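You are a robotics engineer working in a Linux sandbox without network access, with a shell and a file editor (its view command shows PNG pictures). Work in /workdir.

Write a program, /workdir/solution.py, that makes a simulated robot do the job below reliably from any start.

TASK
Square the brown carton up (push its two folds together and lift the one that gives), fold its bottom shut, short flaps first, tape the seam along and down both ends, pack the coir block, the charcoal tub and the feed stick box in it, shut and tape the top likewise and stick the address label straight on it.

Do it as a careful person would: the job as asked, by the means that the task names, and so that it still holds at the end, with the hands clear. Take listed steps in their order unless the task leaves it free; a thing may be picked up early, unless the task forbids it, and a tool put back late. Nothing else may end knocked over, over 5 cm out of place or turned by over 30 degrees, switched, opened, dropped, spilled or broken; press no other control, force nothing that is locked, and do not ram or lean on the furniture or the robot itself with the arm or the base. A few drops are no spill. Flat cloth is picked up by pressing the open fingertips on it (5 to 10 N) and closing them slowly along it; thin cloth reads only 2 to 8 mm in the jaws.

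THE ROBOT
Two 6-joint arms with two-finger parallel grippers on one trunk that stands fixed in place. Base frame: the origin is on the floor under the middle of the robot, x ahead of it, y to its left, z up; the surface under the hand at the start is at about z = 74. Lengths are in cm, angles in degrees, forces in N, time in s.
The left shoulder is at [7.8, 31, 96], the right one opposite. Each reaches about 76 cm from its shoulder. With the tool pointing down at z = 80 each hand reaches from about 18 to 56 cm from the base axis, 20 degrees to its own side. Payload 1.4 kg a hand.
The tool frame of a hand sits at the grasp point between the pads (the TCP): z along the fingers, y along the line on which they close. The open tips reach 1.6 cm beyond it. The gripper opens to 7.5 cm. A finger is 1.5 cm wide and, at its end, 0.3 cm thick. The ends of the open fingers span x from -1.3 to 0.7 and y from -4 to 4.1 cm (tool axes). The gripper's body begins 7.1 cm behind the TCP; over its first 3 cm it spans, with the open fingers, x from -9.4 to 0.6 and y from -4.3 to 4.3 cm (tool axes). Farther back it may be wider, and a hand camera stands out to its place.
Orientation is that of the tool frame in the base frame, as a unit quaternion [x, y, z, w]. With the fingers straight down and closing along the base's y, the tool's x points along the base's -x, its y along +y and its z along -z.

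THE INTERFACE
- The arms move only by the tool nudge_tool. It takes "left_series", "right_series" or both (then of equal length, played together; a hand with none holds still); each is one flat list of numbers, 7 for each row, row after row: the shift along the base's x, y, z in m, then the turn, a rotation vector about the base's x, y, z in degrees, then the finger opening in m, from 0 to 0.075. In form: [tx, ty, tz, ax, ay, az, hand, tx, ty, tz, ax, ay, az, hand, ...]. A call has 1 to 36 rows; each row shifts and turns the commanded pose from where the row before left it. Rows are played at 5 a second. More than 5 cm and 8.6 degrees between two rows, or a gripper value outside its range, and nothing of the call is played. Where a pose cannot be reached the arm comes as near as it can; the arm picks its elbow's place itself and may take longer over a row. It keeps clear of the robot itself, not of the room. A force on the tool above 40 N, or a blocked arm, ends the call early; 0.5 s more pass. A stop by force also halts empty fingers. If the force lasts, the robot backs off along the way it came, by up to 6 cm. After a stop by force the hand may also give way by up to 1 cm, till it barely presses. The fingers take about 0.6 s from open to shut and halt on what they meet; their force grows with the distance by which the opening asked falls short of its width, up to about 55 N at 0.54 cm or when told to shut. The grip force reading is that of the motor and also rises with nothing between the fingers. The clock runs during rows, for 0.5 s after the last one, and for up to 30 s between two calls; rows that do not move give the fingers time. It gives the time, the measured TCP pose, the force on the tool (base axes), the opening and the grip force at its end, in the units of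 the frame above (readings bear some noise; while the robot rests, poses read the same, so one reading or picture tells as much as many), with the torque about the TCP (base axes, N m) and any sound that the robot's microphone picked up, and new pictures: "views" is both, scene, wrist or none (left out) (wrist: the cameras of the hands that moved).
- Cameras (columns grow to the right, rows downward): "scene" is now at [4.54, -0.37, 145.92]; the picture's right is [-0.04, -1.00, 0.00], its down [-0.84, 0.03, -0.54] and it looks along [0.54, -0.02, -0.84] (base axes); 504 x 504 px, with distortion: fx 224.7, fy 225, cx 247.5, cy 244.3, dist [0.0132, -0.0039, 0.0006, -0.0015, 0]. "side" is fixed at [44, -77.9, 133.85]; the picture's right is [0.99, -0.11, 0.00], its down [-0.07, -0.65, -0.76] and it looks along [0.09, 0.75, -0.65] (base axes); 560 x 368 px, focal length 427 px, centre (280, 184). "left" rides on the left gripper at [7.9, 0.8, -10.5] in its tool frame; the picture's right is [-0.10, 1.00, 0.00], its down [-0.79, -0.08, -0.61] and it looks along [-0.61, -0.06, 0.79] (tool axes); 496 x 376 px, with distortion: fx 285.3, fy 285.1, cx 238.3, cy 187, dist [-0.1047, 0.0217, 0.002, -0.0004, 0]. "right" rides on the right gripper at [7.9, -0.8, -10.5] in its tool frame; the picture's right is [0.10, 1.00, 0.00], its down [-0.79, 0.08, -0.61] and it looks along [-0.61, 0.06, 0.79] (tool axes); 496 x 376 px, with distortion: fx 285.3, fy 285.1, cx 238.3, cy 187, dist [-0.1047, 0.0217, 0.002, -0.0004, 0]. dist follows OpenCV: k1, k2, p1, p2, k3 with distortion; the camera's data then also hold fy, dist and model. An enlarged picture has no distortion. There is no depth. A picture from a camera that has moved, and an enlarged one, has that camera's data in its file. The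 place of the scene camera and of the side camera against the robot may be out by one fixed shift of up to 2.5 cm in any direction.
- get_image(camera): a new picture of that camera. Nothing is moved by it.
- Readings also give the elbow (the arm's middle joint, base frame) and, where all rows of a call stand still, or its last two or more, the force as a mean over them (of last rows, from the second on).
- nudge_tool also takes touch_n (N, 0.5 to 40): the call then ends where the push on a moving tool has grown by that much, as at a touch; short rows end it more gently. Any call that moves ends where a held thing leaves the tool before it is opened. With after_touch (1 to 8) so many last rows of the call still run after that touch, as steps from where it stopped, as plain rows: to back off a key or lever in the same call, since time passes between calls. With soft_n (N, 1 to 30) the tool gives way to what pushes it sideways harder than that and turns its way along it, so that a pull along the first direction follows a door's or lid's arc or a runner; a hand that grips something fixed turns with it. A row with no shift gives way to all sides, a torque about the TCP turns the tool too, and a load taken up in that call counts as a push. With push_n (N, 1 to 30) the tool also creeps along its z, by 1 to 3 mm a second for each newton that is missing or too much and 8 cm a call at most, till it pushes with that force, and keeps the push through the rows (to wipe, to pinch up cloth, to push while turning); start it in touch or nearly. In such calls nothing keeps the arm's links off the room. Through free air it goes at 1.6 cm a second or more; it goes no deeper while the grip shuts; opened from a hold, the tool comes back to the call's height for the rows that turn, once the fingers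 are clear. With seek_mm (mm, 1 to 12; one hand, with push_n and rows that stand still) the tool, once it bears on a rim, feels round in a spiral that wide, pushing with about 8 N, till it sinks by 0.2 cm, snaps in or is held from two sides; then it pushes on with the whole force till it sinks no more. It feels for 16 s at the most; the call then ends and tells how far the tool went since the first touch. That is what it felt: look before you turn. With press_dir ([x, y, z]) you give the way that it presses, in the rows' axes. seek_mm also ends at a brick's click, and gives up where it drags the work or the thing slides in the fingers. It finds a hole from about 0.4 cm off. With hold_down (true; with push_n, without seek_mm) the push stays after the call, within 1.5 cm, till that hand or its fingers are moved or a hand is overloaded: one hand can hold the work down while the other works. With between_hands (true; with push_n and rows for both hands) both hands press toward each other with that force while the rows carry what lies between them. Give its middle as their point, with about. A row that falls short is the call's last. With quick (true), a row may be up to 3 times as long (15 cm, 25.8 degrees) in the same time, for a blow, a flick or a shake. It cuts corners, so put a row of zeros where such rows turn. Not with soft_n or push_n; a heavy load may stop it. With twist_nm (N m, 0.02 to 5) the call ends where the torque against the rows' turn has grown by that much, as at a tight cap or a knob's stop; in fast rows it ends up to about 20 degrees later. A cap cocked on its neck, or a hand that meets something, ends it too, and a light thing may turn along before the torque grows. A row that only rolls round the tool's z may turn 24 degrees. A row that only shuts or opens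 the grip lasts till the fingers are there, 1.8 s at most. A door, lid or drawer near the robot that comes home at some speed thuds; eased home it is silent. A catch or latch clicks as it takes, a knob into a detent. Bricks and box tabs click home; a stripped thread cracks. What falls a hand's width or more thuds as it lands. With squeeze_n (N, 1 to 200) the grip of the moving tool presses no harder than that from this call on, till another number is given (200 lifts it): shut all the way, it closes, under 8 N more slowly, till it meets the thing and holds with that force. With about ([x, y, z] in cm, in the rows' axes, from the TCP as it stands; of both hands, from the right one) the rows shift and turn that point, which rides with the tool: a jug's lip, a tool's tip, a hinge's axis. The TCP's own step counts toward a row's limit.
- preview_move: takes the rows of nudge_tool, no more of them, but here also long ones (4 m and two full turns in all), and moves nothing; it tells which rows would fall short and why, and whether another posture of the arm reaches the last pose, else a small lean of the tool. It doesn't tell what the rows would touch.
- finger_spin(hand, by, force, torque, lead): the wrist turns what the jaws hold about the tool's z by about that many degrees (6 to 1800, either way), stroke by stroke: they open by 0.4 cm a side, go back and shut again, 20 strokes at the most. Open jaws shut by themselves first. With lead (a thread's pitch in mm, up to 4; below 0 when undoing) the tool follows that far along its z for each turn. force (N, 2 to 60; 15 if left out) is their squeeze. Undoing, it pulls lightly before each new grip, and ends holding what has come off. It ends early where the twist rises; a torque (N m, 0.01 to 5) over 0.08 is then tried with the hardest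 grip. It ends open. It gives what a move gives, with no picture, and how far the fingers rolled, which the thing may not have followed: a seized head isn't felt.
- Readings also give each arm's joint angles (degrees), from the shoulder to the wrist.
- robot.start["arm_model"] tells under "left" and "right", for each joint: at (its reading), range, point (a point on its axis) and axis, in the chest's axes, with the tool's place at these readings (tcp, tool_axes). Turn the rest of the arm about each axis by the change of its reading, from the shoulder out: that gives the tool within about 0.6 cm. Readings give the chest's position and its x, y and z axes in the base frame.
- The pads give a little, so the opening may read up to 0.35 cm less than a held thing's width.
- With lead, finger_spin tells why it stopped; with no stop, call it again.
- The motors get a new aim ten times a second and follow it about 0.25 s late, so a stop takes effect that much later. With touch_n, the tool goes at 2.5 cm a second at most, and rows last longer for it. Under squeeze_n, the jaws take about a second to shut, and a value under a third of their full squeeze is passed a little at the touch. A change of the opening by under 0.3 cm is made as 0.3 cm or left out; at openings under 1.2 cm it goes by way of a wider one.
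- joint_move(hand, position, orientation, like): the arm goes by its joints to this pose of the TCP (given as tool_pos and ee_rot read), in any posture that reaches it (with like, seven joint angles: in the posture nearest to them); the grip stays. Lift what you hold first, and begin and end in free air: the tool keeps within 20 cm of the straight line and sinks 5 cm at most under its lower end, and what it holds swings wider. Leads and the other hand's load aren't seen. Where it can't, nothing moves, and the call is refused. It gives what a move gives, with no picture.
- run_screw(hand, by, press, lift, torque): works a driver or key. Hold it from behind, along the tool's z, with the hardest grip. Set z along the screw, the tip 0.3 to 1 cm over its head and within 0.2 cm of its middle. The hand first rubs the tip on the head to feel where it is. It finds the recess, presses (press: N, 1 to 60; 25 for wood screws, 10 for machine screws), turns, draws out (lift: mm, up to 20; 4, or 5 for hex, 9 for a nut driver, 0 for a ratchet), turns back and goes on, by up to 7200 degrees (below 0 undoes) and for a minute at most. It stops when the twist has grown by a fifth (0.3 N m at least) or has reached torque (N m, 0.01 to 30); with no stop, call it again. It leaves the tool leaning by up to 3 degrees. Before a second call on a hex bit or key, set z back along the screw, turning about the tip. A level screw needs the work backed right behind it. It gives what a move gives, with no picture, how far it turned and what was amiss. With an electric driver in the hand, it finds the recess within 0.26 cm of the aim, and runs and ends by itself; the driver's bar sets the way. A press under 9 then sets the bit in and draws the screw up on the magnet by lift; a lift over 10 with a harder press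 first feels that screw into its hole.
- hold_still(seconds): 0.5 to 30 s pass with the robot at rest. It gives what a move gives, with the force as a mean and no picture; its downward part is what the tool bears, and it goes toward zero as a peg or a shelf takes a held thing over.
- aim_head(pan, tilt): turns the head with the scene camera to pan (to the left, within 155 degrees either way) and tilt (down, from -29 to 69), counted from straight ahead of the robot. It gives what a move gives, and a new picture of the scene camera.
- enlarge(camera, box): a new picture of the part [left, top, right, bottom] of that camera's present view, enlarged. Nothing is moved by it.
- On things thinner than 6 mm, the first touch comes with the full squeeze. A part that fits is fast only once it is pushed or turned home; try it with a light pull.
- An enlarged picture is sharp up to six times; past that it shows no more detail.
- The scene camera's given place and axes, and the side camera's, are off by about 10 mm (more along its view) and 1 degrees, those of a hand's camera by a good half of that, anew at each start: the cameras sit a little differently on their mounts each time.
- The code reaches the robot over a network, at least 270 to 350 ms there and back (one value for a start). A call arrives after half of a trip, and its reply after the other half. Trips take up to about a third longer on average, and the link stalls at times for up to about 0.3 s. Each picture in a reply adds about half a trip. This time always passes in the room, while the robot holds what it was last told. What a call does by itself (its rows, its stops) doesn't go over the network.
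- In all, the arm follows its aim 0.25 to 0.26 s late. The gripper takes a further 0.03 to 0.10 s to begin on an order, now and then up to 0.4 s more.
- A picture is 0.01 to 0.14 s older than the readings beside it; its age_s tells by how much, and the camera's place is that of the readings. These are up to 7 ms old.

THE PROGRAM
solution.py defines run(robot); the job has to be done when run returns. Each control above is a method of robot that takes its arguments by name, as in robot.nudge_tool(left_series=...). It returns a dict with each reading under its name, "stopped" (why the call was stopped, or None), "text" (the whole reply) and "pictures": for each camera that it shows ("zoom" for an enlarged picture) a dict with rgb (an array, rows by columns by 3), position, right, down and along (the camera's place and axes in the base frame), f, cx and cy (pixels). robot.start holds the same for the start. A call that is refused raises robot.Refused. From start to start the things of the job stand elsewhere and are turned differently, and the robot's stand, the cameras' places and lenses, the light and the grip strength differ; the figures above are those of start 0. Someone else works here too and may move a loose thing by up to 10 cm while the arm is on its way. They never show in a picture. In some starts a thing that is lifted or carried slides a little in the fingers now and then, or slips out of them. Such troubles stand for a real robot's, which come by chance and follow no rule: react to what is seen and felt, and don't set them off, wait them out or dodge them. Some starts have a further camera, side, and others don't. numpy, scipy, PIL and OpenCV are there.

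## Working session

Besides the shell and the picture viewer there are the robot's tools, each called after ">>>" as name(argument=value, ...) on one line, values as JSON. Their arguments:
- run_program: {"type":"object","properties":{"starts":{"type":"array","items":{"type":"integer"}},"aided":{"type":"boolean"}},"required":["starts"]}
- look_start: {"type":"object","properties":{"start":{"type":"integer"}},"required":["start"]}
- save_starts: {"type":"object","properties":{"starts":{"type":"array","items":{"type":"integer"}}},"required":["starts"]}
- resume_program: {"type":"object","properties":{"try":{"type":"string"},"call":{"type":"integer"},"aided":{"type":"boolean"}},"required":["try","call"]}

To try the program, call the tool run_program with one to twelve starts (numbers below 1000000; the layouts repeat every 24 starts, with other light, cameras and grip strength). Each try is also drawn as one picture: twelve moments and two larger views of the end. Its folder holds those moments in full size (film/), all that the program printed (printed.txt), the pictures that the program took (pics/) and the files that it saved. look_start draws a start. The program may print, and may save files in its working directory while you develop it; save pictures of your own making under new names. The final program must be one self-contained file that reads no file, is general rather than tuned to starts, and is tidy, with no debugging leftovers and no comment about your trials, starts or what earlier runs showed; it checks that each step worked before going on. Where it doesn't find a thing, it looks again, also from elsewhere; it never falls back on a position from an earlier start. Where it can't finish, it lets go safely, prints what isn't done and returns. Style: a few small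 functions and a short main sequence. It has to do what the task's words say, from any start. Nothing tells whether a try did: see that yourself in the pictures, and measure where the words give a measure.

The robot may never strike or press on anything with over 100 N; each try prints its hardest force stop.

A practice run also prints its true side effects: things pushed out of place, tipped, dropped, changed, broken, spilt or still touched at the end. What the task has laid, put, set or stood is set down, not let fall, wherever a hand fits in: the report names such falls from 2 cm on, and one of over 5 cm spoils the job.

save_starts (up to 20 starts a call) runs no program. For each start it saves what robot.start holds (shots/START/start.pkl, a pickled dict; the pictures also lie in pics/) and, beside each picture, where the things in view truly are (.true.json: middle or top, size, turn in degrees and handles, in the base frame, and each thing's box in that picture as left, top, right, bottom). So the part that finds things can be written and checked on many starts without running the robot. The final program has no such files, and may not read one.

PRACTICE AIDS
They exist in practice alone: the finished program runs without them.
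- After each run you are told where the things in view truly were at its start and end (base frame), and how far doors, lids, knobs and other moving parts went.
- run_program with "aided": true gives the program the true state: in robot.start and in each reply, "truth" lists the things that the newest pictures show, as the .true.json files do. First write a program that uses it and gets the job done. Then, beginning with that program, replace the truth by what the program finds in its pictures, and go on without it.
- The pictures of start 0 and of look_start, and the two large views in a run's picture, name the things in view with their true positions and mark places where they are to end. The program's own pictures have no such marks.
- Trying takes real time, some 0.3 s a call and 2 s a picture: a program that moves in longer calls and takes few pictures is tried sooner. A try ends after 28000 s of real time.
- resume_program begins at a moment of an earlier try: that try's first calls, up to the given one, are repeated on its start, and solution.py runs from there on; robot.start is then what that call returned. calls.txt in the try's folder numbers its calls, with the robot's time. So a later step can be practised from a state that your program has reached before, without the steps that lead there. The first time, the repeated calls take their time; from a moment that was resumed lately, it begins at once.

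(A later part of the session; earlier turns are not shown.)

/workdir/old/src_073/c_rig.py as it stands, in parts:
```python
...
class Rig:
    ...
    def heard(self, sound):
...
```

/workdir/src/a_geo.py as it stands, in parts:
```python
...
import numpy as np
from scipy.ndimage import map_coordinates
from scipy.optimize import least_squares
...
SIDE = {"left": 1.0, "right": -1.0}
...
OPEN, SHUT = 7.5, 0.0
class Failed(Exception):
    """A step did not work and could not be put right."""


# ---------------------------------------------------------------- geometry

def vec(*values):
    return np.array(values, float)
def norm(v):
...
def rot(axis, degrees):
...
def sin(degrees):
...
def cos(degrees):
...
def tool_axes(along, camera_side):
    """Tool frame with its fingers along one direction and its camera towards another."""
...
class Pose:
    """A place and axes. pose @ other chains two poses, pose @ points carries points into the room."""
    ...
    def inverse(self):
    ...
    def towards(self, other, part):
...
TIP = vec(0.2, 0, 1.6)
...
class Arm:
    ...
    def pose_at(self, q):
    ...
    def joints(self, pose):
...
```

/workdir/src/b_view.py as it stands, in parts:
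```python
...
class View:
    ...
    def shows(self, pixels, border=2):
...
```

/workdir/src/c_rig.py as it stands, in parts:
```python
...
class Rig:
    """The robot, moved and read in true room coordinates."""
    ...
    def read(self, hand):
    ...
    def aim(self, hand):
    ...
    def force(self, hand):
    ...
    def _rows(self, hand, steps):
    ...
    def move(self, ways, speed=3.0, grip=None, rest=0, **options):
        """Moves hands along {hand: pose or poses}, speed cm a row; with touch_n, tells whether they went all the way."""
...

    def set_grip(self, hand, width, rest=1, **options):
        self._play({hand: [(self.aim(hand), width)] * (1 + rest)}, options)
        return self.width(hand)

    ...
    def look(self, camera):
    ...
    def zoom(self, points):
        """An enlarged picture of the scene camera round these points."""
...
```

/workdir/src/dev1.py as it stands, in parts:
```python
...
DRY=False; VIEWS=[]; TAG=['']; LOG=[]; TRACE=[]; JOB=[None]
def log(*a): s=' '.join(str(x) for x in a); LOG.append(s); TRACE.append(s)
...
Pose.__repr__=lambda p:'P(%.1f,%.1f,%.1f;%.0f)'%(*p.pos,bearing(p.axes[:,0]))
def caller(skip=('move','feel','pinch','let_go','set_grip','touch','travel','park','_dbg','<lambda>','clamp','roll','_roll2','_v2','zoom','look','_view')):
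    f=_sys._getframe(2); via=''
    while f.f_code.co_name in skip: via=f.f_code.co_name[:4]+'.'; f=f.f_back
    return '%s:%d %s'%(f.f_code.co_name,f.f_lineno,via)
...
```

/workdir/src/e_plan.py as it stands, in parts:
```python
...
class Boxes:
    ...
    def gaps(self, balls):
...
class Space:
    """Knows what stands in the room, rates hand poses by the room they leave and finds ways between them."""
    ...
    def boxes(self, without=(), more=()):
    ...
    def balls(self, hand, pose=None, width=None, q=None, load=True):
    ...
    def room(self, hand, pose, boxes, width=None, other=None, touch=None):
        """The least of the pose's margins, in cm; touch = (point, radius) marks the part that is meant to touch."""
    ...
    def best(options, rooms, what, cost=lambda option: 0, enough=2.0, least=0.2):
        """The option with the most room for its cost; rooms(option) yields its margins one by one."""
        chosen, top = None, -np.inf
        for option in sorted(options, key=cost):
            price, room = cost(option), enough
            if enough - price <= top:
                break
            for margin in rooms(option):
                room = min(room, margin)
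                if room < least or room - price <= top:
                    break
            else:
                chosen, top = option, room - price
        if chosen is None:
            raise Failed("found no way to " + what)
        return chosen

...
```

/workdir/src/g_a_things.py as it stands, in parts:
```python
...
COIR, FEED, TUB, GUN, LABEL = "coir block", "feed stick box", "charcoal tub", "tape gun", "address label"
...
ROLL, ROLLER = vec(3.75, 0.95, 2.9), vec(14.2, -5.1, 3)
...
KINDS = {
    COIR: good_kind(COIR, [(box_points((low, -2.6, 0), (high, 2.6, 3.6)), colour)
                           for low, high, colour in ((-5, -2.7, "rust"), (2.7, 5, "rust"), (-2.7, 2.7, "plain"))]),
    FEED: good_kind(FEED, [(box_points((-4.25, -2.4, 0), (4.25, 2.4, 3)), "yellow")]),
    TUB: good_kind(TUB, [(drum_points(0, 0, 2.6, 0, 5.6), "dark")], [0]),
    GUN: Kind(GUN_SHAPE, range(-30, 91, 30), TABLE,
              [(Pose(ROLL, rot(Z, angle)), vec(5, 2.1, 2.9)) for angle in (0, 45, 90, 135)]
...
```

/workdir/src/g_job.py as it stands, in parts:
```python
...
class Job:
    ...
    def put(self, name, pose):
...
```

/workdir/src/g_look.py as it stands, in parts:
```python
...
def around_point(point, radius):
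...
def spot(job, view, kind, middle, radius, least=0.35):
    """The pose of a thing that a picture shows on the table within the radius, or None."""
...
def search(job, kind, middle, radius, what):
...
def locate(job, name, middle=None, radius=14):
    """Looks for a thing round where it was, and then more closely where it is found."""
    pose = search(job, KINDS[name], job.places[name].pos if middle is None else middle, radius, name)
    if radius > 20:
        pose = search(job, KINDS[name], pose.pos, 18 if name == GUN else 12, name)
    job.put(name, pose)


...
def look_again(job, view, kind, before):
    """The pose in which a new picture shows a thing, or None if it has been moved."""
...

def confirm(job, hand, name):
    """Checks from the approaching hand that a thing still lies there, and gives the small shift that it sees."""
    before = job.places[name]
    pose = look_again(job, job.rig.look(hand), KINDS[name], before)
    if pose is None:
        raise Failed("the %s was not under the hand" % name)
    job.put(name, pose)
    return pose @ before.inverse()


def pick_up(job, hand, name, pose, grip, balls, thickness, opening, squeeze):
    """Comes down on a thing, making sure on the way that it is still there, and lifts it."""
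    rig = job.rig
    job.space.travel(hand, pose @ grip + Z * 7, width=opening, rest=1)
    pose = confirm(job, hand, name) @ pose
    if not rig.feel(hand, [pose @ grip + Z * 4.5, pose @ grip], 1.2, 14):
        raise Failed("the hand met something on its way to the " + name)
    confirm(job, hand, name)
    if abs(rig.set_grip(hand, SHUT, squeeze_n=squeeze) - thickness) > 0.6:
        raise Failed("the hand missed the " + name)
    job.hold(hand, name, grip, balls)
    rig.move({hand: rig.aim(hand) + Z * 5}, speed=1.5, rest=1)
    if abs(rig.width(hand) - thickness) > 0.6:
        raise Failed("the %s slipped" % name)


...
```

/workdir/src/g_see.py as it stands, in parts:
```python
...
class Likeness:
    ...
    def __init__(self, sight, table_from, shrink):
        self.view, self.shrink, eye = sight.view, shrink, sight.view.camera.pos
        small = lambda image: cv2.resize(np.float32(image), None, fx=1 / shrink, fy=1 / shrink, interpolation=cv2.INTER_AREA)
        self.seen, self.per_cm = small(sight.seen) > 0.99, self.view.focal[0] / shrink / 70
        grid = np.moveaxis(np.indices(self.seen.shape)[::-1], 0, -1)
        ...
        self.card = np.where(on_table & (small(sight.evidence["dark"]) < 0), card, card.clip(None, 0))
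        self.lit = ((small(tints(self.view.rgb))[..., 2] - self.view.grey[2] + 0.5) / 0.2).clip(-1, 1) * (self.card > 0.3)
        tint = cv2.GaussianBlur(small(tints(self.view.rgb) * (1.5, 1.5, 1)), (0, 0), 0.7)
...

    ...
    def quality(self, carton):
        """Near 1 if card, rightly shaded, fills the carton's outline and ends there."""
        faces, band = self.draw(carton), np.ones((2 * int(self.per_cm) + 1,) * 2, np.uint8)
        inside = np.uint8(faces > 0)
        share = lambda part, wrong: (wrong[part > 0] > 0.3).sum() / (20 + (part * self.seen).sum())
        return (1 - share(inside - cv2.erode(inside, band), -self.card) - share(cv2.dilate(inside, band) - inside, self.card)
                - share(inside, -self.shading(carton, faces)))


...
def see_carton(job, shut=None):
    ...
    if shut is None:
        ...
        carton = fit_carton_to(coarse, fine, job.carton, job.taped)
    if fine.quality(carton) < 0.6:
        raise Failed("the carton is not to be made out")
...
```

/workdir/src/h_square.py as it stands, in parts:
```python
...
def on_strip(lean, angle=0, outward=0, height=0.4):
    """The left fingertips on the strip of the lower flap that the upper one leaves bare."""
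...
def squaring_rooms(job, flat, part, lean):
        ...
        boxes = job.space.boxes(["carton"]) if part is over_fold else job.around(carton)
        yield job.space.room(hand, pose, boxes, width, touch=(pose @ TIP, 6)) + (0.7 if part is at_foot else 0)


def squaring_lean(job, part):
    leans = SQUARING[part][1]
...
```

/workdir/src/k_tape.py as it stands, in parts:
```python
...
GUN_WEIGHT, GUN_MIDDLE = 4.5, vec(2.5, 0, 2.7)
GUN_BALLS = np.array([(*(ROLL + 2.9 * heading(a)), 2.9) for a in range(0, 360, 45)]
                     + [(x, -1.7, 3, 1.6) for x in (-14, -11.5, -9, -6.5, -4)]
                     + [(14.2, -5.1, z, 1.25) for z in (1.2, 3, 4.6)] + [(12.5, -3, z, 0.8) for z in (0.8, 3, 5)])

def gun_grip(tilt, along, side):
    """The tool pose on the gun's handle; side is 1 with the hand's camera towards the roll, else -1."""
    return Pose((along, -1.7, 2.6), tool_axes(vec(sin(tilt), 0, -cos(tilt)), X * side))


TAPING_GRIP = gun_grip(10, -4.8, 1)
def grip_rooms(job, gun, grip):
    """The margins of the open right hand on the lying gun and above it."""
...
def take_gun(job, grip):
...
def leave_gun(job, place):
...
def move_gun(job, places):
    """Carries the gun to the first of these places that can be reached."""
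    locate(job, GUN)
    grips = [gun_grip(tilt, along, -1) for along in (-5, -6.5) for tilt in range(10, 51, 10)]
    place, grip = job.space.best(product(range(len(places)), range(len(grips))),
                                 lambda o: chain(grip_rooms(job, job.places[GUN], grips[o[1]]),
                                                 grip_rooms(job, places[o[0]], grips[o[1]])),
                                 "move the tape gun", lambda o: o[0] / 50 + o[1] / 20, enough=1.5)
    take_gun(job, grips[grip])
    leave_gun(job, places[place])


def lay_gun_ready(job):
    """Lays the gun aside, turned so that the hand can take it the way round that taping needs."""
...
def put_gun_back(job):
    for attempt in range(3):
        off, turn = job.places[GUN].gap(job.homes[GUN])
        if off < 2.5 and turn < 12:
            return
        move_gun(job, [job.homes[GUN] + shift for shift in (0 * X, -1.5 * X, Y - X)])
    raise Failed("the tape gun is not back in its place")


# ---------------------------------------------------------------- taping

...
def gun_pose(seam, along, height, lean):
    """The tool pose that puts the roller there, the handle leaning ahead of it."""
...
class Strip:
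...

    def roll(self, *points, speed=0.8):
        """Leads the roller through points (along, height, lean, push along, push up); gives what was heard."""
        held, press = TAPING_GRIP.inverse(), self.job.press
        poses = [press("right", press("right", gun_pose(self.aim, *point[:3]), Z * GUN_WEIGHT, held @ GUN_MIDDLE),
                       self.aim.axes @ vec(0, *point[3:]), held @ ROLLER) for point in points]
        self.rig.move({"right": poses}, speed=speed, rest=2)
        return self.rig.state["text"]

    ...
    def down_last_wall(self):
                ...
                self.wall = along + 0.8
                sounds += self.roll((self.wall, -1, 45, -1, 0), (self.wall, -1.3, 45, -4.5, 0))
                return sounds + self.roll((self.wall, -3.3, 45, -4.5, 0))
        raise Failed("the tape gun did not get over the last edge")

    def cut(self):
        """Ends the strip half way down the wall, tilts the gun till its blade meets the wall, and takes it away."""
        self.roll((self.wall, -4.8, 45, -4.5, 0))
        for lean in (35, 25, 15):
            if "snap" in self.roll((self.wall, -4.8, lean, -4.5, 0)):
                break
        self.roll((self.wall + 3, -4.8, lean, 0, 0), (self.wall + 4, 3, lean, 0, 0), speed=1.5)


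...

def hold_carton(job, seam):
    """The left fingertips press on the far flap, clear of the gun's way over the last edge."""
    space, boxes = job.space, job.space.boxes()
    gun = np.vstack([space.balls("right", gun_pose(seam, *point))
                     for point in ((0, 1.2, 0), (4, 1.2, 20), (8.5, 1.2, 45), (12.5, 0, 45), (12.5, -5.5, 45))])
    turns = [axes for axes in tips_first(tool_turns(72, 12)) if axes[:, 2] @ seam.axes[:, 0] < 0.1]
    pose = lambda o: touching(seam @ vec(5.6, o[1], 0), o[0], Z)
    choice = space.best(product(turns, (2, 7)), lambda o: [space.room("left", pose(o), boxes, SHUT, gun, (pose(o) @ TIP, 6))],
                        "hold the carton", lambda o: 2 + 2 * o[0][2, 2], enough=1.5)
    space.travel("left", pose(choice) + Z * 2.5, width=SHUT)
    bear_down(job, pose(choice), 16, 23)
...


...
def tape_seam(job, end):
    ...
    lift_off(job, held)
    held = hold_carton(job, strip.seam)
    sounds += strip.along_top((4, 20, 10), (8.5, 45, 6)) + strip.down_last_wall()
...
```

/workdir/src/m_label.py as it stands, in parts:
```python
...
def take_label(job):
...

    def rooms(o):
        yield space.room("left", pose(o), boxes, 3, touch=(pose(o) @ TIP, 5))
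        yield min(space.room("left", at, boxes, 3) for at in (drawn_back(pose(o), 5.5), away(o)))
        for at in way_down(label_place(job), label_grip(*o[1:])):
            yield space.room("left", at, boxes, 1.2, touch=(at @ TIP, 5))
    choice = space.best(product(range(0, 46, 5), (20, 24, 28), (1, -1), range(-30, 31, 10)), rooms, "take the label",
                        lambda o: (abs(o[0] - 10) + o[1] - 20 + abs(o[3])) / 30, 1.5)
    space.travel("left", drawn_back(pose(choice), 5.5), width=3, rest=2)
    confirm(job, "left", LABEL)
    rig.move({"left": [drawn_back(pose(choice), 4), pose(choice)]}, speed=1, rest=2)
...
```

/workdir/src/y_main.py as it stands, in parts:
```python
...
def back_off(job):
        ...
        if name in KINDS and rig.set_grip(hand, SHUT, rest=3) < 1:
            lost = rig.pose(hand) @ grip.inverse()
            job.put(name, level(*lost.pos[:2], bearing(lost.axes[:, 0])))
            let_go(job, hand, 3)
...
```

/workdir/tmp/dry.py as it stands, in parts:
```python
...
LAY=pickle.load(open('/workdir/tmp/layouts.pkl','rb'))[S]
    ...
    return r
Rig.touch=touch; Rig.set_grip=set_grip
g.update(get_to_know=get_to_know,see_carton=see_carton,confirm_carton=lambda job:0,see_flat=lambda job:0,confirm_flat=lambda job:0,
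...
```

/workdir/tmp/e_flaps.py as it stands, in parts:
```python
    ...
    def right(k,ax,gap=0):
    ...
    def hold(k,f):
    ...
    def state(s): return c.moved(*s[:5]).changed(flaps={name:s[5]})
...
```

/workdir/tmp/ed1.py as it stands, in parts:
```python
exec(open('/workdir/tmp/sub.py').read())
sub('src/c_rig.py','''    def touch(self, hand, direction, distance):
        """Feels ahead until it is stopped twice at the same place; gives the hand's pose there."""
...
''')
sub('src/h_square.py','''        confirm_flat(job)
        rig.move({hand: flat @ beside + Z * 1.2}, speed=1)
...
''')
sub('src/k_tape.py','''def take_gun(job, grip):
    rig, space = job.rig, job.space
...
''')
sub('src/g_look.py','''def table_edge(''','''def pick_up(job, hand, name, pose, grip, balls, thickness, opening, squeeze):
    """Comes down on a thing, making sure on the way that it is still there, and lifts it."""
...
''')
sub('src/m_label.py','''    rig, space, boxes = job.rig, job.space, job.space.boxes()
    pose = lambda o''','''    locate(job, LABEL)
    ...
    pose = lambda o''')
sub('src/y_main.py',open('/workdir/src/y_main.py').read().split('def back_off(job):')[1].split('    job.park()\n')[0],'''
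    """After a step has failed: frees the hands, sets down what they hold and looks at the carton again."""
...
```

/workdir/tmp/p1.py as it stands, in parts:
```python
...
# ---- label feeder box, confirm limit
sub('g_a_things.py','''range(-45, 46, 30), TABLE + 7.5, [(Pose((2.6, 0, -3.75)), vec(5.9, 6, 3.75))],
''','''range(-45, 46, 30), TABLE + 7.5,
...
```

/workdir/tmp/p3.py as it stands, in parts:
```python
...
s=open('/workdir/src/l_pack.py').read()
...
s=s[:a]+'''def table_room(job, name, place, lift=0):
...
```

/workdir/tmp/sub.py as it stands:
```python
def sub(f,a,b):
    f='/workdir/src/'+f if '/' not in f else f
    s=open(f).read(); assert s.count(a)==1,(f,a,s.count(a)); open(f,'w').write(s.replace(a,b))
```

```bash
cd /workdir && cp -r src old/src_083 && cat > tmp/ed.py <<'E'
exec(open('/workdir/tmp/sub.py').read())
sub('a_geo.py','''    """A step did not work and could not be put right."""
''','''    """A step did not work and could not be put right."""


class NoWay(Failed):
    """No pose of the hand leaves room enough for what is to be done."""
''')
sub('e_plan.py','raise Failed("found no way to " + what)','raise NoWay("found no way to " + what)')
sub('c_rig.py','''    def set_grip(self''','''    def in_the_way(self, left, rights):
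        """Asks the robot whether the left arm, in this pose, would keep the right hand from these poses."""
        arm = self.arms["left"]
        there = [arm.pose_at(q) for q in np.linspace(arm.joints(self.aim("left"))[0], arm.joints(left)[0], 6)]
        ways = {"left": there + [left] * len(rights), "right": [self.aim("right")] * len(there) + rights}
        reply = self.robot.preview_move(**{hand + "_series": self._rows(hand, [(pose, self.grip[hand]) for pose in way])
                                           for hand, way in ways.items()})
        return "other arm" in reply["text"].partition("right hand")[2]

    def set_grip(self''')
# tape
sub('k_tape.py','''    def roll(self, *points, speed=0.8):
        """Leads the roller through points (along, height, lean, push along, push up); gives what was heard."""
        held, press = TAPING_GRIP.inverse(), self.job.press
        poses = [press("right", press("right", gun_pose(self.aim, *point[:3]), Z * GUN_WEIGHT, held @ GUN_MIDDLE),
                       self.aim.axes @ vec(0, *point[3:]), held @ ROLLER) for point in points]
        self.rig.move({"right": poses}, speed=speed, rest=2)
''','''    def poses(self, points):
        """What to aim at for each point (along, height, lean, push along, push up) of the roller's way."""
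        held, press = TAPING_GRIP.inverse(), self.job.press
        return [press("right", press("right", gun_pose(self.aim, *point[:3]), Z * GUN_WEIGHT, held @ GUN_MIDDLE),
                      self.aim.axes @ vec(0, *point[3:]), held @ ROLLER) for point in points]

    def roll(self, *points, speed=0.8):
        """Leads the roller through these points and gives what was heard."""
        self.rig.move({"right": self.poses(points)}, speed=speed, rest=2)
''')
sub('k_tape.py','''self.roll((self.wall, -1, 45, -1, 0), (self.wall, -1.3, 45, -4.5, 0))
                return sounds + self.roll((self.wall, -3.3, 45, -4.5, 0))''','''self.roll((self.wall, -1.7, 53, -1, 0), (self.wall, -2, 53, -4.5, 0))
                return sounds + self.roll((self.wall, -3.7, 53, -4.5, 0))''')
sub('k_tape.py','''        """Ends the strip half way down the wall, tilts the gun till its blade meets the wall, and takes it away."""
        self.roll((self.wall, -4.8, 45, -4.5, 0))
        for lean in (35, 25, 15):
            if "snap" in self.roll((self.wall, -4.8, lean, -4.5, 0)):
                break
        self.roll((self.wall + 3, -4.8, lean, 0, 0), (self.wall + 4, 3, lean, 0, 0), speed=1.5)''','''        """Ends the strip half way down the wall, tilts the gun till its blade meets the wall, and draws it off."""
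        self.roll((self.wall, -5.3, 53, -4.5, 0))
        for lean in (35, 25, 15):
            if "snap" in self.roll((self.wall, -5.3, lean, -4.5, 0)):
                break
        self.roll((self.wall + 2.5, -5.3, lean, 0, 0))''')
sub('k_tape.py','''def hold_carton(job, seam):''','''def hold_carton(job, strip):''')
sub('k_tape.py','''    space, boxes = job.space, job.space.boxes()
    gun = np.vstack([space.balls("right", gun_pose(seam, *point))
                     for point in ((0, 1.2, 0), (4, 1.2, 20), (8.5, 1.2, 45), (12.5, 0, 45), (12.5, -5.5, 45))])
''','''    space, boxes, seam = job.space, job.space.boxes(), strip.seam
    way = [(0, 1.2, 0, 1, -10), (4, 1.2, 20, 1, -10), (8.5, 1.2, 45, 1, -6), (12.5, 1.2, 46, 1, -6),
           (13.3, -1.5, 54, -1, 0), (13.3, -5.5, 54, -4.5, 0)]
    gun = np.vstack([space.balls("right", gun_pose(seam, *point[:3])) for point in way])
''')
sub('k_tape.py','''    choice = space.best(product(turns, (2, 7)), lambda o: [space.room("left", pose(o), boxes, SHUT, gun, (pose(o) @ TIP, 6))],
                        "hold the carton", lambda o: 2 + 2 * o[0][2, 2], enough=1.5)
''','''
    def rooms(o):
        yield space.room("left", pose(o), boxes, SHUT, gun, (pose(o) @ TIP, 6))
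        yield 0 if job.rig.in_the_way(job.press("left", pose(o), -Z * 28), strip.poses(way)) else 9
    choice = space.best(product(turns, (2, 7)), rooms, "hold the carton", lambda o: 2 + 2 * o[0][2, 2], enough=1.5)
''')
sub('k_tape.py','hold_carton(job, strip.seam)','hold_carton(job, strip)')
# gun
sub('k_tape.py','''def gun_grip(tilt, along, side):
    """The tool pose on the gun's handle; side is 1 with the hand's camera towards the roll, else -1."""
    return Pose((along, -1.7, 2.6), tool_axes(vec(sin(tilt), 0, -cos(tilt)), X * side))''','''def gun_grip(tilt, along, side, lean=0):
    """The tool pose on the gun's handle; side is 1 with the hand's camera towards the roll, else -1."""
    return Pose((along, -1.7, 2.6), rot(X, lean) @ tool_axes(vec(sin(tilt), 0, -cos(tilt)), X * side))''')
sub('k_tape.py','''    grips = [gun_grip(tilt, along, -1) for along in (-5, -6.5) for tilt in range(10, 51, 10)]
    place, grip = job.space.best(product(range(len(places)), range(len(grips))),
                                 lambda o: chain(grip_rooms(job, job.places[GUN], grips[o[1]]),
                                                 grip_rooms(job, places[o[0]], grips[o[1]])),
                                 "move the tape gun", lambda o: o[0] / 50 + o[1] / 20, enough=1.5)
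    take_gun(job, grips[grip])
    leave_gun(job, places[place])
''','''    grips = [grip for grip in product(range(-10, 51, 10), (-5, -6.5), (-1, 1), (0, -15, 15, -30))
             if min(grip_rooms(job, job.places[GUN], gun_grip(*grip))) > 0.2]
    rooms = lambda o: chain(grip_rooms(job, places[o[0]], gun_grip(*o[1:4])), grip_rooms(job, job.places[GUN], gun_grip(*o[1:])))
    place, *grip = job.space.best([(place, *grip) for place in range(len(places)) for grip in grips], rooms, "move the tape gun",
                                  lambda o: o[0] / 50 + abs(o[1] - 10) / 200 - (o[2] + 5) / 6 + abs(o[4]) / 15, enough=1.5)
    take_gun(job, gun_grip(*grip))
    job.hold("right", GUN, gun_grip(*grip[:3]), GUN_BALLS)
    leave_gun(job, places[place])
''')
sub('k_tape.py','''        move_gun(job, [job.homes[GUN] + shift for shift in (0 * X, -1.5 * X, Y - X)])
''','''        try:
            move_gun(job, [job.homes[GUN] + shift for shift in (0 * X, -1.5 * X, Y - X)])
        except NoWay:
            lay_gun_ready(job)
''')
sub('k_tape.py','''    for attempt in range(3):
        off, turn''','''    for attempt in range(4):
        off, turn''')
sub('g_a_things.py','range(-30, 91, 30)','range(-30, 121, 30)')
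# squaring
sub('h_square.py','''        yield job.space.room(hand, pose, boxes, width, touch=(pose @ TIP, 6)) + (0.7 if part is at_foot else 0)
''','''        yield job.space.room(hand, pose, boxes, width, touch=(pose @ TIP, 6)) + (0.7 if part is at_foot else 0)
    if part is on_strip:
        yield job.space.stand.gaps(job.space.balls(hand, flat @ on_strip(lean, 0, 2), width)[:-2]).min() - 0.9
''')
# seeing
sub('g_see.py','self.view.grey[2] + 0.5)','self.view.grey[2] + 0.42)')
sub('g_see.py','inside = np.uint8(faces > 0)','inside = np.uint8(binary_fill_holes(faces))')
sub('g_see.py','''share(inside - cv2.erode(inside, band), -self.card)''','''share(inside - cv2.erode(inside, band), -self.card)''')
sub('g_see.py','fine.quality(carton) < 0.6:','fine.quality(carton) < 0.55:')
sub('a_geo.py','import map_coordinates','import binary_fill_holes, map_coordinates')
# looking
sub('g_look.py','''    """Looks for a thing round where it was, and then more closely where it is found."""
    pose = search(job, KINDS[name], job.places[name].pos if middle is None else middle, radius, name)
    if radius > 20:
        pose = search(job, KINDS[name], pose.pos, 18 if name == GUN else 12, name)
    job.put(name, pose)
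''','''    """Looks for a thing round where it was; else farther off, and then more closely where it is found."""
    kind, middle = KINDS[name], job.places[name].pos if middle is None else middle
    pose = radius <= 20 and spot(job, job.rig.zoom(around_point(middle, radius)), kind, middle, radius)
    if not pose:
        pose = search(job, kind, search(job, kind, middle, 30, name).pos, 18 if name == GUN else 12, name)
    job.put(name, pose)
''')
sub('g_look.py','''def confirm(job, hand, name):
    """Checks from the approaching hand that a thing still lies there, and gives the small shift that it sees."""
    before = job.places[name]
    pose = look_again(job, job.rig.look(hand), KINDS[name], before)''','''def confirm(job, view, name):
    """Checks in a new picture that a thing still lies there, and gives the small shift that it shows."""
    before = job.places[name]
    pose = look_again(job, view, KINDS[name], before)''')
sub('g_look.py','pose = confirm(job, hand, name) @ pose','pose = confirm(job, rig.look(hand), name) @ pose')
sub('g_look.py','    confirm(job, hand, name)\n','    confirm(job, rig.look(hand), name)\n')
sub('m_label.py','confirm(job, "left", LABEL)','confirm(job, rig.zoom(around_point(job.places[LABEL].pos, 12)), LABEL)')
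sub('y_main.py','''            lost = rig.pose(hand) @ grip.inverse()
''','''            lost = (rig.pose(hand) @ grip.inverse()).towards(job.places[name], 0.5)
''')
E
python tmp/ed.py; cat tmp/q4_*.txt; grep -n "locate(job" src/*.py | cut -c1-120; sed -n 60,90p tmp/dry.py | cut -c1-200; cat tmp/all.sh
```

```text
0.42 082_start6 8 q [0.76 0.81 0.83] sd [0.07 0.06 0.16] flap [2. 2. 2.]
0.42 082_start1 21 q [0.77 0.84 0.88] sd [0.11 0.08 0.34] flap [2. 3. 4.]
0.5 082_start6 8 q [0.71 0.77 0.78] sd [0.07 0.06 0.21] flap [2. 2. 2.]
0.5 082_start1 21 q [0.77 0.83 0.87] sd [0.12 0.07 0.37] flap [2. 3. 4.]
src/g_look.py:35:def locate(job, name, middle=None, radius=14):
src/g_look.py:128:        job.put(name, pose) if pose else locate(job, name, middle, 30)
src/k_tape.py:39:    locate(job, GUN, radius=20)
src/k_tape.py:44:    locate(job, GUN)
src/k_tape.py:235:    locate(job, GUN)
src/l_pack.py:54:    locate(job, name)
src/l_pack.py:97:    locate(job, name)
src/l_pack.py:147:    locate(job, name)
src/m_label.py:27:    locate(job, LABEL)
                s.st[h+'_gripper_width']=R[-1,6]*100 or s.fix[h]; s.st['t']+=len(R)*.2/(1+('left_series' in k and 'right_series' in k))
        return s.out()
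    def __getattr__(s,n): return lambda **k: s.out()
mock=Mock(); g['_Count'].fix=mock.fix
print('%2d'%S,end=' '); g['run'](mock)
print('\n'.join(l for l in LOG if '+v' in sys.argv or 'DRY' in l or l.startswith(('   no','Trace'))))
#!/bin/bash
# dry run on all layouts
cd /workdir; seq 0 23 | xargs -P2 -I{} sh -c "OMP_NUM_THREADS=1 OPENBLAS_NUM_THREADS=1 python tmp/dry.py {} $* > /tmp/dry/o_{}.txt 2>&1"
for s in $(seq 0 23); do grep -v '^$' /tmp/dry/o_$s.txt | grep -v 'no take the \(coir\|feed\|char\)' | grep -v '^ *\(File\|\^\|~\|Trace\)' | cut -c1-200 | head -${N:-5}; done
```

```bash
cd /workdir && pkill -f q4.py; python - <<'E'
exec(open('/workdir/tmp/sub.py').read())
sub('/workdir/tmp/dry.py',"Rig.touch=touch;","""Rig.look=Rig.zoom=lambda *a:0
_way=Space.way
def way(s,hand,goal,width=None):
    w=_way(s,hand,goal,width)
    if len(s.loads[hand]):
        x=min(p.pos[0] for p in w)-LAY['edge']
        if x<4 and x<min(w[0].pos[0],w[-1].pos[0])-LAY['edge']-1: log('   DRY: load',len(s.loads[hand]),'edge%+.0f'%x,'from',w[0].pos.round(0),'to',goal.pos.round(0))
    return w
Space.way=way
Rig.touch=touch;""")
E
./m 0-16 && time N=5 tmp/all.sh
```

```text
 0 step 16 ok troubles 0 real 25
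   DRY: load 19 edge+3 from [ 36.  -8. 108.] to [ 36. -67.  81.]
   DRY: load 19 edge+4 from [ 37.  -8. 101.] to [ 36. -67.  81.]
 1 step 16 ok troubles 0 real 24
 2 step 16 ok troubles 0 real 33
 3 step 16 ok troubles 0 real 27
   DRY: load 19 edge+3 from [ 36.  -6. 108.] to [ 36. -67.  81.]
   DRY: load 12 edge+4 from [36. 14. 85.] to [ 41. -19.  98.]
   DRY: load 19 edge+4 from [ 36.  -4. 103.] to [ 36. -67.  81.]
 4 step 16 ok troubles 0 real 30
 5 step 16 ok troubles 0 real 31
 6 step 16 ok troubles 0 real 32
 7 step 16 ok troubles 0 real 32
   DRY: load 19 edge+4 from [ 36. -69.  84.] to [ 59. -48. 103.]
   DRY: load 19 edge+4 from [ 39. -10. 108.] to [ 36. -69.  81.]
   DRY: load 12 edge+3 from [ 34. -11.  85.] to [ 44. -23.  98.]
   DRY: load 12 edge+1 from [35. -5. 84.] to [ 47. -27.  97.]
 8 step 16 ok troubles 0 real 31
 9 step 16 ok troubles 0 real 36
10 step 16 ok troubles 0 real 40
11 step 16 ok troubles 0 real 36
   DRY: load 12 edge+3 from [29.  4. 86.] to [ 41. -23. 100.]
12 step 16 ok troubles 0 real 42
   DRY: load 19 edge+3 from [ 36.  -6. 108.] to [ 36. -67.  81.]
   DRY: load 12 edge+3 from [36. 12. 85.] to [ 41. -19.  98.]
   DRY: load 19 edge+4 from [ 36.  -4. 103.] to [ 36. -67.  81.]
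13 step 16 ok troubles 0 real 39
14 step 16 ok troubles 0 real 39
   DRY: load 12 edge+2 from [29.  3. 85.] to [ 41. -19.  98.]
15 step 16 ok troubles 0 real 34
16 step 16 ok troubles 0 real 39
   DRY: limit push_flaps:1730 trav. right [-20.  55.  35.  91. -36.  52.] -3
   DRY: load 19 edge+0 from [ 37. -67.  84.] to [ 61. -46. 103.]
   DRY: load 19 edge+0 from [ 41.  -8. 108.] to [ 37. -67.  81.]
   DRY: load 12 edge+2 from [41.  4. 85.] to [ 46. -21.  98.]
17 step 16 ok troubles 0 real 48
   DRY: load 12 edge+2 from [23. 22. 84.] to [26. 12. 85.]
18 step 16 ok troubles 0 real 37
19 step 16 ok troubles 0 real 36
20 step 16 ok troubles 0 real 33
   DRY: load 19 edge+0 from [ 40.  -5. 111.] to [ 37. -67.  81.]
   DRY: load 12 edge+0 from [39.  4. 85.] to [ 46. -19.  98.]
   DRY: load 12 edge+3 from [40.  3. 84.] to [ 49. -23.  97.]
   DRY: load 12 edge+4 from [40.  8. 87.] to [ 46. -19. 100.]
21 step 16 ok troubles 0 real 37
   DRY: load 19 edge+0 from [ 37. -67.  84.] to [ 61. -48. 103.]
   DRY: load 19 edge-1 from [ 41. -10. 108.] to [ 37. -67.  81.]
   DRY: load 12 edge+2 from [38.  4. 87.] to [ 46. -28. 100.]
   DRY: load 19 edge+0 from [ 40. -10. 101.] to [ 37. -67.  81.]
22 step 16 ok troubles 0 real 31
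   DRY: load 19 edge+3 from [ 36. -10. 108.] to [ 36. -67.  81.]
   DRY: load 12 edge+1 from [35. -1. 84.] to [ 44. -27.  97.]
   DRY: load 19 edge+3 from [ 36. -10. 101.] to [ 36. -67.  81.]
23 step 16 ok troubles 0 real 28
   DRY: load 19 edge+0 from [ 37. -67.  84.] to [ 61. -48. 103.]
   DRY: load 19 edge-1 from [ 41. -10. 108.] to [ 37. -67.  81.]
   DRY: load 19 edge+0 from [ 40. -10. 101.] to [ 37. -67.  81.]
real	7m2.304s
user	13m33.999s
sys	0m8.512s
```

```bash
cd /workdir && cat >> tmp/e.py <<'E'
_mv=Rig.move
def _mv2(s,ways,*a,**k):
    jam=sys._getframe(1).f_code.co_name=='push_flaps' and k.get('rest')==4 and sys._getframe(1).f_locals['force']==0
    try: return _mv(s,ways,*a,**k)
    finally:
        if jam and not globals().get('DRY') and (s.state['stopped'] or max(norm(s.force(h)) for h in SIDE)>14):
            log('    JAM',[s.force(h).round(0) for h in SIDE]); t=TAG[0]; TAG[0]='jam'; s.zoom(around_point(JOB[0].carton.middle()+Z*5,14)); s.look('left'); s.look('right'); TAG[0]=t
Rig.move=_mv2
E
grep -n "^import\|def caller" -A1 src/dev1.py | cut -c1-250; sed -i "s/def caller(skip=(/def caller(skip=('_mv2',/" src/dev1.py; cp tmp/e.py tmp/e0.py; ./m 0-16 && python tmp/dry.py 6 0-7
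```

```text
1:import time, sys as _sys
2-np.set_printoptions(precision=2, suppress=True, linewidth=200)
--
20:def caller(skip=('move','feel','pinch','let_go','set_grip','touch','travel','park','_dbg','<lambda>','clamp','roll','_roll2','_v2','zoom','look','_view')):
21-    f=_sys._getframe(2); via=''
 6 step 0 FAILED NameError("name 'sys' is not defined") troubles 0 real 0
Traceback (most recent call last):
  File "solution.py", line 2597, in run
    if _ONCE: globals()[step.__name__](job,*args)
              ~~~~~~~~~~~~~~~~~~~~~~~~^^^^^^^^^^^
  File "/workdir/tmp/dry.py", line 16, in get_to_know
    job.rig.move(PARK,speed=4); job.edge=LAY['edge']; job.expect(Carton(level(*LAY['flat'])))
    ~~~~~~~~~~~~^^^^^^^^^^^^^^
  File "solution.py", line 2561, in _mv2
    jam=sys._getframe(1).f_code.co_name=='push_flaps' and k.get('rest')==4 and sys._getframe(1).f_locals['force']==0
        ^^^
NameError: name 'sys' is not defined. Did you mean: '_sys'? Or did you forget to import 'sys'?
```

```bash
cd /workdir && sed -i 's/ sys\._getframe/ _sys._getframe/g; s/jam=sys/jam=_sys/' tmp/e.py && sed -i "s/^def caller(skip=('move'/def caller(skip=('_mv2','move'/" src/dev1.py && cp tmp/e.py tmp/e0.py && ./m 0-16 && python tmp/dry.py 6 0-7 && sed -n 44,58p src/dev1.py | cut -c1-260
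```

```text
 6 step 7 ok troubles 0 real 16

        p=s.pose(h); o+=' %s tip%s lag%s F%s w%.2f'%(h[0].upper(),(p@TIP).round(1),(p@TIP-s.aim(h)@TIP).round(1),s.force(h).round(0),s.width(h))
    o+=''.join(' ['+l[:60]+']' for l in st['text'].split('\n') if 'heard' in l)
    t=tdict(st)
    if t and getattr(JOB[0],'carton',None):
        c=fit_carton(t,JOB[0].carton)
        if c.err<9: o+='\n         '+cstr(c)
        for h,(n,g) in JOB[0].held.items():
            if TN.get(n) in t: o+=' | %s in hand %s'%(n[:4],((s.pose(h)@g.inverse()).inverse()@t[TN[n]]['centre']).round(1))
    TRACE.append(o)
    if (stop or 'out of reach' in st['text']) and 'touc' not in who:
        log('  !! #%d %s'%(s.robot.n,who),[l[:170] for l in st['text'].split('\n') if 'reach' in l or l.startswith('stopped')])
    return stop
Rig._play=_dbg
def why(S,h,pose,boxes,width,other=None):
    q,m=S.rig.arms[h].joints(pose); b=S.balls(h,pose,width,q); g=boxes.gaps(b)
```

>>> run_program(starts=[6,8,9,10,11,12,13,14,15,16,17,18], aided=true)

```text
start 6: the program ran to its end; ended at 1322 s after 449 calls; force stops 1, the hardest at 44 N; side effects: swap carton back bottom is still touched; swap gun is still touched; picture: runs/084_start6/film.png
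truly, at the start (base frame, cm): brown carton middle [43.0, -13.6, 74.2], turned -87.0 degrees; coir block middle [29.7, 1.2, 75.8], turned 12.0 degrees; brown carton inside top [38.5, -13.8, 81.8], turned -87.0 degrees; charcoal tub middle [24.5, 14.3, 76.8], turned 129.0 degrees; feed stick box middle [34.6, 10.5, 75.5], turned 18.0 degrees; address label middle [51.5, 8.1, 81.5], turned -104.0 degrees; brown carton left bottom flap middle [34.4, -10.4, 74.8], turned to 0.0 degrees (shut 90.0, open 0.0); brown carton front bottom flap middle [34.1, -13.9, 74.2], turned to 0.0 degrees (shut 90.0, open 0.0); brown carton left wall middle [42.8, -10.0, 74.8], turned to 2.0 degrees (shut 90.0, open 0.0); brown carton back bottom flap middle [34.8, -28.9, 75.1], turned to 0.0 degrees (shut 90.0, open 0.0); brown carton back wall middle [43.7, -28.5, 75.1], turned to 178.0 degrees (shut 90.0, open 0.0); brown carton right bottom flap middle [35.3, -32.4, 74.4], turned to -0.0 degrees (shut 90.0, open 0.0); brown carton left top flap middle [51.3, -9.7, 74.8], turned to 0.0 degrees (shut 90.0, open 0.0); brown carton front top flap middle [51.9, -13.2, 74.2], turned to 0.0 degrees (shut 90.0, open 0.0); brown carton right wall middle [43.8, -32.1, 74.4], turned to 2.0 degrees (shut 90.0, open 0.0); brown carton back top flap middle [52.5, -28.1, 75.1], turned to 0.0 degrees (shut 90.0, open 0.0)
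truly, at the end (base frame, cm): brown carton middle [35.8, -22.7, 86.4], turned -63.0 degrees; coir block middle [29.7, 1.2, 75.8], turned 12.0 degrees; brown carton inside top [42.7, -19.2, 90.8], turned -63.0 degrees; charcoal tub middle [24.5, 14.3, 76.8], turned 129.0 degrees; feed stick box middle [34.6, 10.5, 75.5], turned 18.0 degrees; address label middle [51.5, 8.1, 81.5], turned -104.0 degrees; brown carton left bottom flap middle [39.4, -13.0, 90.9], turned to 91.1 degrees (shut 90.0, open 0.0); green tape gun middle [31.8, -1.8, 106.4], turned -65.0 degrees; brown carton left wall middle [37.7, -9.5, 86.3], turned to 87.6 degrees (shut 90.0, open 0.0); brown carton back bottom flap middle [46.4, -18.0, 91.3], turned to 90.4 degrees (shut 90.0, open 0.0); brown carton back wall middle [49.8, -16.3, 86.2], turned to 92.4 degrees (shut 90.0, open 0.0); brown carton front bottom flap middle [39.3, -20.9, 91.4], turned to 90.3 degrees (shut 90.0, open 0.0); brown carton left top flap middle [37.6, -9.6, 77.9], turned to -0.0 degrees (shut 90.0, open 0.0); brown carton right bottom flap middle [46.3, -26.0, 91.0], turned to 90.5 degrees (shut 90.0, open 0.0); brown carton back top flap middle [48.6, -16.9, 77.6], turned to 19.2 degrees (shut 90.0, open 0.0); brown carton right wall middle [47.9, -29.4, 86.3], turned to 87.6 degrees (shut 90.0, open 0.0)
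truly, parts that move: brown carton left bottom flap turns from 90 (shut) to 0 (open) degrees: 0 at the start, 0 to 150.3 on the way, 91.1 at the end; brown carton front bottom flap turns from 90 (shut) to 0 (open) degrees: 0 at the start, -17.3 to 90.4 on the way, 90.3 at the end; brown carton left wall turns from 90 (shut) to 0 (open) degrees: 2 at the start, 2 to 135 on the way, 87.6 at the end; brown carton back bottom flap turns from 90 (shut) to 0 (open) degrees: 0 at the start, -19.4 to 90.4 on the way, 90.4 at the end; brown carton back wall turns from 90 (shut) to 0 (open) degrees: 178 at the start, 45 to 178 on the way, 92.4 at the end; brown carton right bottom flap turns from 90 (shut) to 0 (open) degrees: -0 at the start, -0.2 to 149 on the way, 90.5 at the end; brown carton left top flap turns from 90 (shut) to 0 (open) degrees: 0 at the start, 0 to 0 on the way, -0 at the end; brown carton front top flap turns from 90 (shut) to 0 (open) degrees: 0 at the start, -16.9 to 1.4 on the way, -3.8 at the end
step 6 FAILED Failed('gave up') troubles 7 real 2511

start 8: the program ran to its end; ended at 1400 s after 423 calls; force stops 0; side effects: swap gun is still touched; picture: runs/084_start8/film.png
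truly, at the start (base frame, cm): brown carton middle [40.8, -21.9, 74.2], turned -69.0 degrees; coir block middle [37.4, 1.9, 75.8], turned -6.0 degrees; brown carton inside top [36.6, -23.5, 81.8], turned -69.0 degrees; charcoal tub middle [50.0, -3.5, 76.8], turned -12.0 degrees; feed stick box middle [49.1, 7.5, 75.5], turned 154.0 degrees; address label middle [63.6, 3.3, 81.5], turned -84.0 degrees; brown carton left bottom flap middle [31.6, -21.6, 74.8], turned to 0.0 degrees (shut 90.0, open 0.0); brown carton front bottom flap middle [32.5, -25.1, 74.2], turned to 0.0 degrees (shut 90.0, open 0.0); brown carton left wall middle [39.5, -18.6, 74.8], turned to 2.0 degrees (shut 90.0, open 0.0); brown carton left top flap middle [47.4, -15.5, 74.8], turned to 0.0 degrees (shut 90.0, open 0.0); brown carton back bottom flap middle [37.8, -39.0, 75.1], turned to 0.0 degrees (shut 90.0, open 0.0); brown carton front top flap middle [49.1, -18.7, 74.2], turned to 0.0 degrees (shut 90.0, open 0.0); brown carton back wall middle [46.1, -35.9, 75.1], turned to 178.0 degrees (shut 90.0, open 0.0); brown carton back top flap middle [54.4, -32.7, 75.1], turned to 0.0 degrees (shut 90.0, open 0.0); green tape gun middle [48.8, -59.1, 76.9], turned 10.0 degrees
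truly, at the end (base frame, cm): brown carton middle [33.0, -28.2, 86.6], turned -63.0 degrees; coir block middle [37.4, 1.9, 75.8], turned -6.0 degrees; brown carton inside top [39.8, -24.6, 91.1], turned -63.0 degrees; charcoal tub middle [50.0, -3.5, 76.8], turned -12.0 degrees; feed stick box middle [49.1, 7.5, 75.5], turned 154.0 degrees; address label middle [63.6, 3.3, 81.5], turned -84.0 degrees; green tape gun middle [51.4, -48.2, 97.1], turned 117.0 degrees; brown carton right wall middle [45.1, -34.8, 86.6], turned to 87.4 degrees (shut 90.0, open 0.0); brown carton left top flap middle [34.9, -15.0, 78.2], turned to 0.0 degrees (shut 90.0, open 0.0); brown carton right bottom flap middle [43.5, -31.4, 91.3], turned to 91.0 degrees (shut 90.0, open 0.0); brown carton left wall middle [34.9, -15.0, 86.6], turned to 87.4 degrees (shut 90.0, open 0.0); brown carton left bottom flap middle [36.5, -18.4, 91.3], turned to 90.3 degrees (shut 90.0, open 0.0); brown carton back bottom flap middle [43.6, -23.4, 91.7], turned to 90.3 degrees (shut 90.0, open 0.0); brown carton front bottom flap middle [36.4, -26.4, 91.7], turned to 90.3 degrees (shut 90.0, open 0.0); brown carton back wall middle [47.0, -21.7, 86.6], turned to 92.6 degrees (shut 90.0, open 0.0); brown carton front top flap middle [33.0, -28.2, 77.8], turned to 0.1 degrees (shut 90.0, open 0.0)
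truly, parts that move: brown carton left bottom flap turns from 90 (shut) to 0 (open) degrees: 0 at the start, -1.4 to 149.2 on the way, 90.3 at the end; brown carton front bottom flap turns from 90 (shut) to 0 (open) degrees: 0 at the start, -2.7 to 90.4 on the way, 90.3 at the end; brown carton left wall turns from 90 (shut) to 0 (open) degrees: 2 at the start, 2 to 135 on the way, 87.4 at the end; brown carton left top flap turns from 90 (shut) to 0 (open) degrees: 0 at the start, 0 to 0 on the way, 0 at the end; brown carton back bottom flap turns from 90 (shut) to 0 (open) degrees: 0 at the start, -17.9 to 90.3 on the way, 90.3 at the end; brown carton front top flap turns from 90 (shut) to 0 (open) degrees: 0 at the start, -1.8 to 1.4 on the way, 0.1 at the end; brown carton back wall turns from 90 (shut) to 0 (open) degrees: 178 at the start, 45 to 178 on the way, 92.6 at the end; brown carton back top flap turns from 90 (shut) to 0 (open) degrees: 0 at the start, 0 to 2.2 on the way, 0.3 at the end
step 6 FAILED Failed('gave up') troubles 6 real 2580

start 9: the program ran to its end; ended at 2007 s after 591 calls; force stops 0; side effects: none; picture: runs/084_start9/film.png
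truly, at the start (base frame, cm): coir block middle [27.6, 2.9, 75.8], turned -126.0 degrees; brown carton inside top [29.4, -19.8, 81.8], turned -67.0 degrees; charcoal tub middle [38.4, 6.5, 76.8], turned -103.0 degrees; feed stick box middle [39.4, 15.5, 75.5], turned -171.0 degrees; address label middle [50.4, 8.6, 81.5], turned -93.0 degrees; brown carton front bottom flap middle [25.3, -21.6, 74.2], turned to 0.0 degrees (shut 90.0, open 0.0); brown carton left bottom flap middle [24.3, -18.2, 74.8], turned to 0.0 degrees (shut 90.0, open 0.0); brown carton left wall middle [32.1, -14.9, 74.8], turned to 2.0 degrees (shut 90.0, open 0.0); brown carton back wall middle [39.4, -31.8, 75.1], turned to 178.0 degrees (shut 90.0, open 0.0); brown carton back bottom flap middle [31.3, -35.4, 75.1], turned to 0.0 degrees (shut 90.0, open 0.0); brown carton front top flap middle [41.6, -14.6, 74.2], turned to 0.0 degrees (shut 90.0, open 0.0); brown carton left top flap middle [39.9, -11.5, 74.8], turned to 0.0 degrees (shut 90.0, open 0.0); brown carton back top flap middle [47.6, -28.3, 75.1], turned to 0.0 degrees (shut 90.0, open 0.0); green tape gun middle [40.9, -51.7, 76.9], turned -11.0 degrees; label feeder middle [53.0, 8.5, 77.7], turned -93.0 degrees
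truly, at the end (base frame, cm): brown carton middle [47.6, -18.1, 79.2], turned -59.0 degrees; coir block middle [45.5, -20.4, 76.5], turned 120.0 degrees; brown carton inside top [41.0, -22.1, 74.8], turned -59.0 degrees; charcoal tub middle [39.3, -22.0, 77.3], turned 54.0 degrees; feed stick box middle [42.8, -28.8, 76.2], turned -59.0 degrees; address label middle [43.3, -19.9, 84.5], turned -149.0 degrees; green tape gun middle [40.3, -51.6, 76.9], turned -14.0 degrees; brown carton back wall middle [34.7, -26.6, 79.2], turned to 92.5 degrees (shut 90.0, open 0.0); brown carton back top flap middle [38.0, -24.6, 84.3], turned to 90.2 degrees (shut 90.0, open 0.0); brown carton right top flap middle [44.8, -28.7, 83.9], turned to 90.0 degrees (shut 90.0, open 0.0); brown carton right wall middle [46.9, -31.9, 79.2], turned to 87.5 degrees (shut 90.0, open 0.0); brown carton back bottom flap middle [38.0, -24.6, 74.2], turned to 90.0 degrees (shut 90.0, open 0.0)
truly, parts that move: brown carton front bottom flap turns from 90 (shut) to 0 (open) degrees: 0 at the start, -1.5 to 90.4 on the way, 90 at the end; brown carton left bottom flap turns from 90 (shut) to 0 (open) degrees: 0 at the start, 0 to 147.9 on the way, 89.7 at the end; brown carton left wall turns from 90 (shut) to 0 (open) degrees: 2 at the start, 2 to 135 on the way, 87.5 at the end; brown carton back wall turns from 90 (shut) to 0 (open) degrees: 178 at the start, 45 to 178 on the way, 92.5 at the end; brown carton back bottom flap turns from 90 (shut) to 0 (open) degrees: 0 at the start, -19.2 to 90.4 on the way, 90 at the end; brown carton front top flap turns from 90 (shut) to 0 (open) degrees: 0 at the start, -1.7 to 90.3 on the way, 90.3 at the end; brown carton left top flap turns from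 90 (shut) to 0 (open) degrees: 0 at the start, 0 to 145.9 on the way, 90 at the end; brown carton back top flap turns from 90 (shut) to 0 (open) degrees: 0 at the start, -2.5 to 90.3 on the way, 90.2 at the end
step 16 ok troubles 2 real 3446

start 10: the program ran to its end; ended at 2694 s after 2454 calls; force stops 1, the hardest at 40 N; side effects: swap carton left is still touched; swap carton back top is still touched; swap gun is still touched; picture: runs/084_start10/film.png
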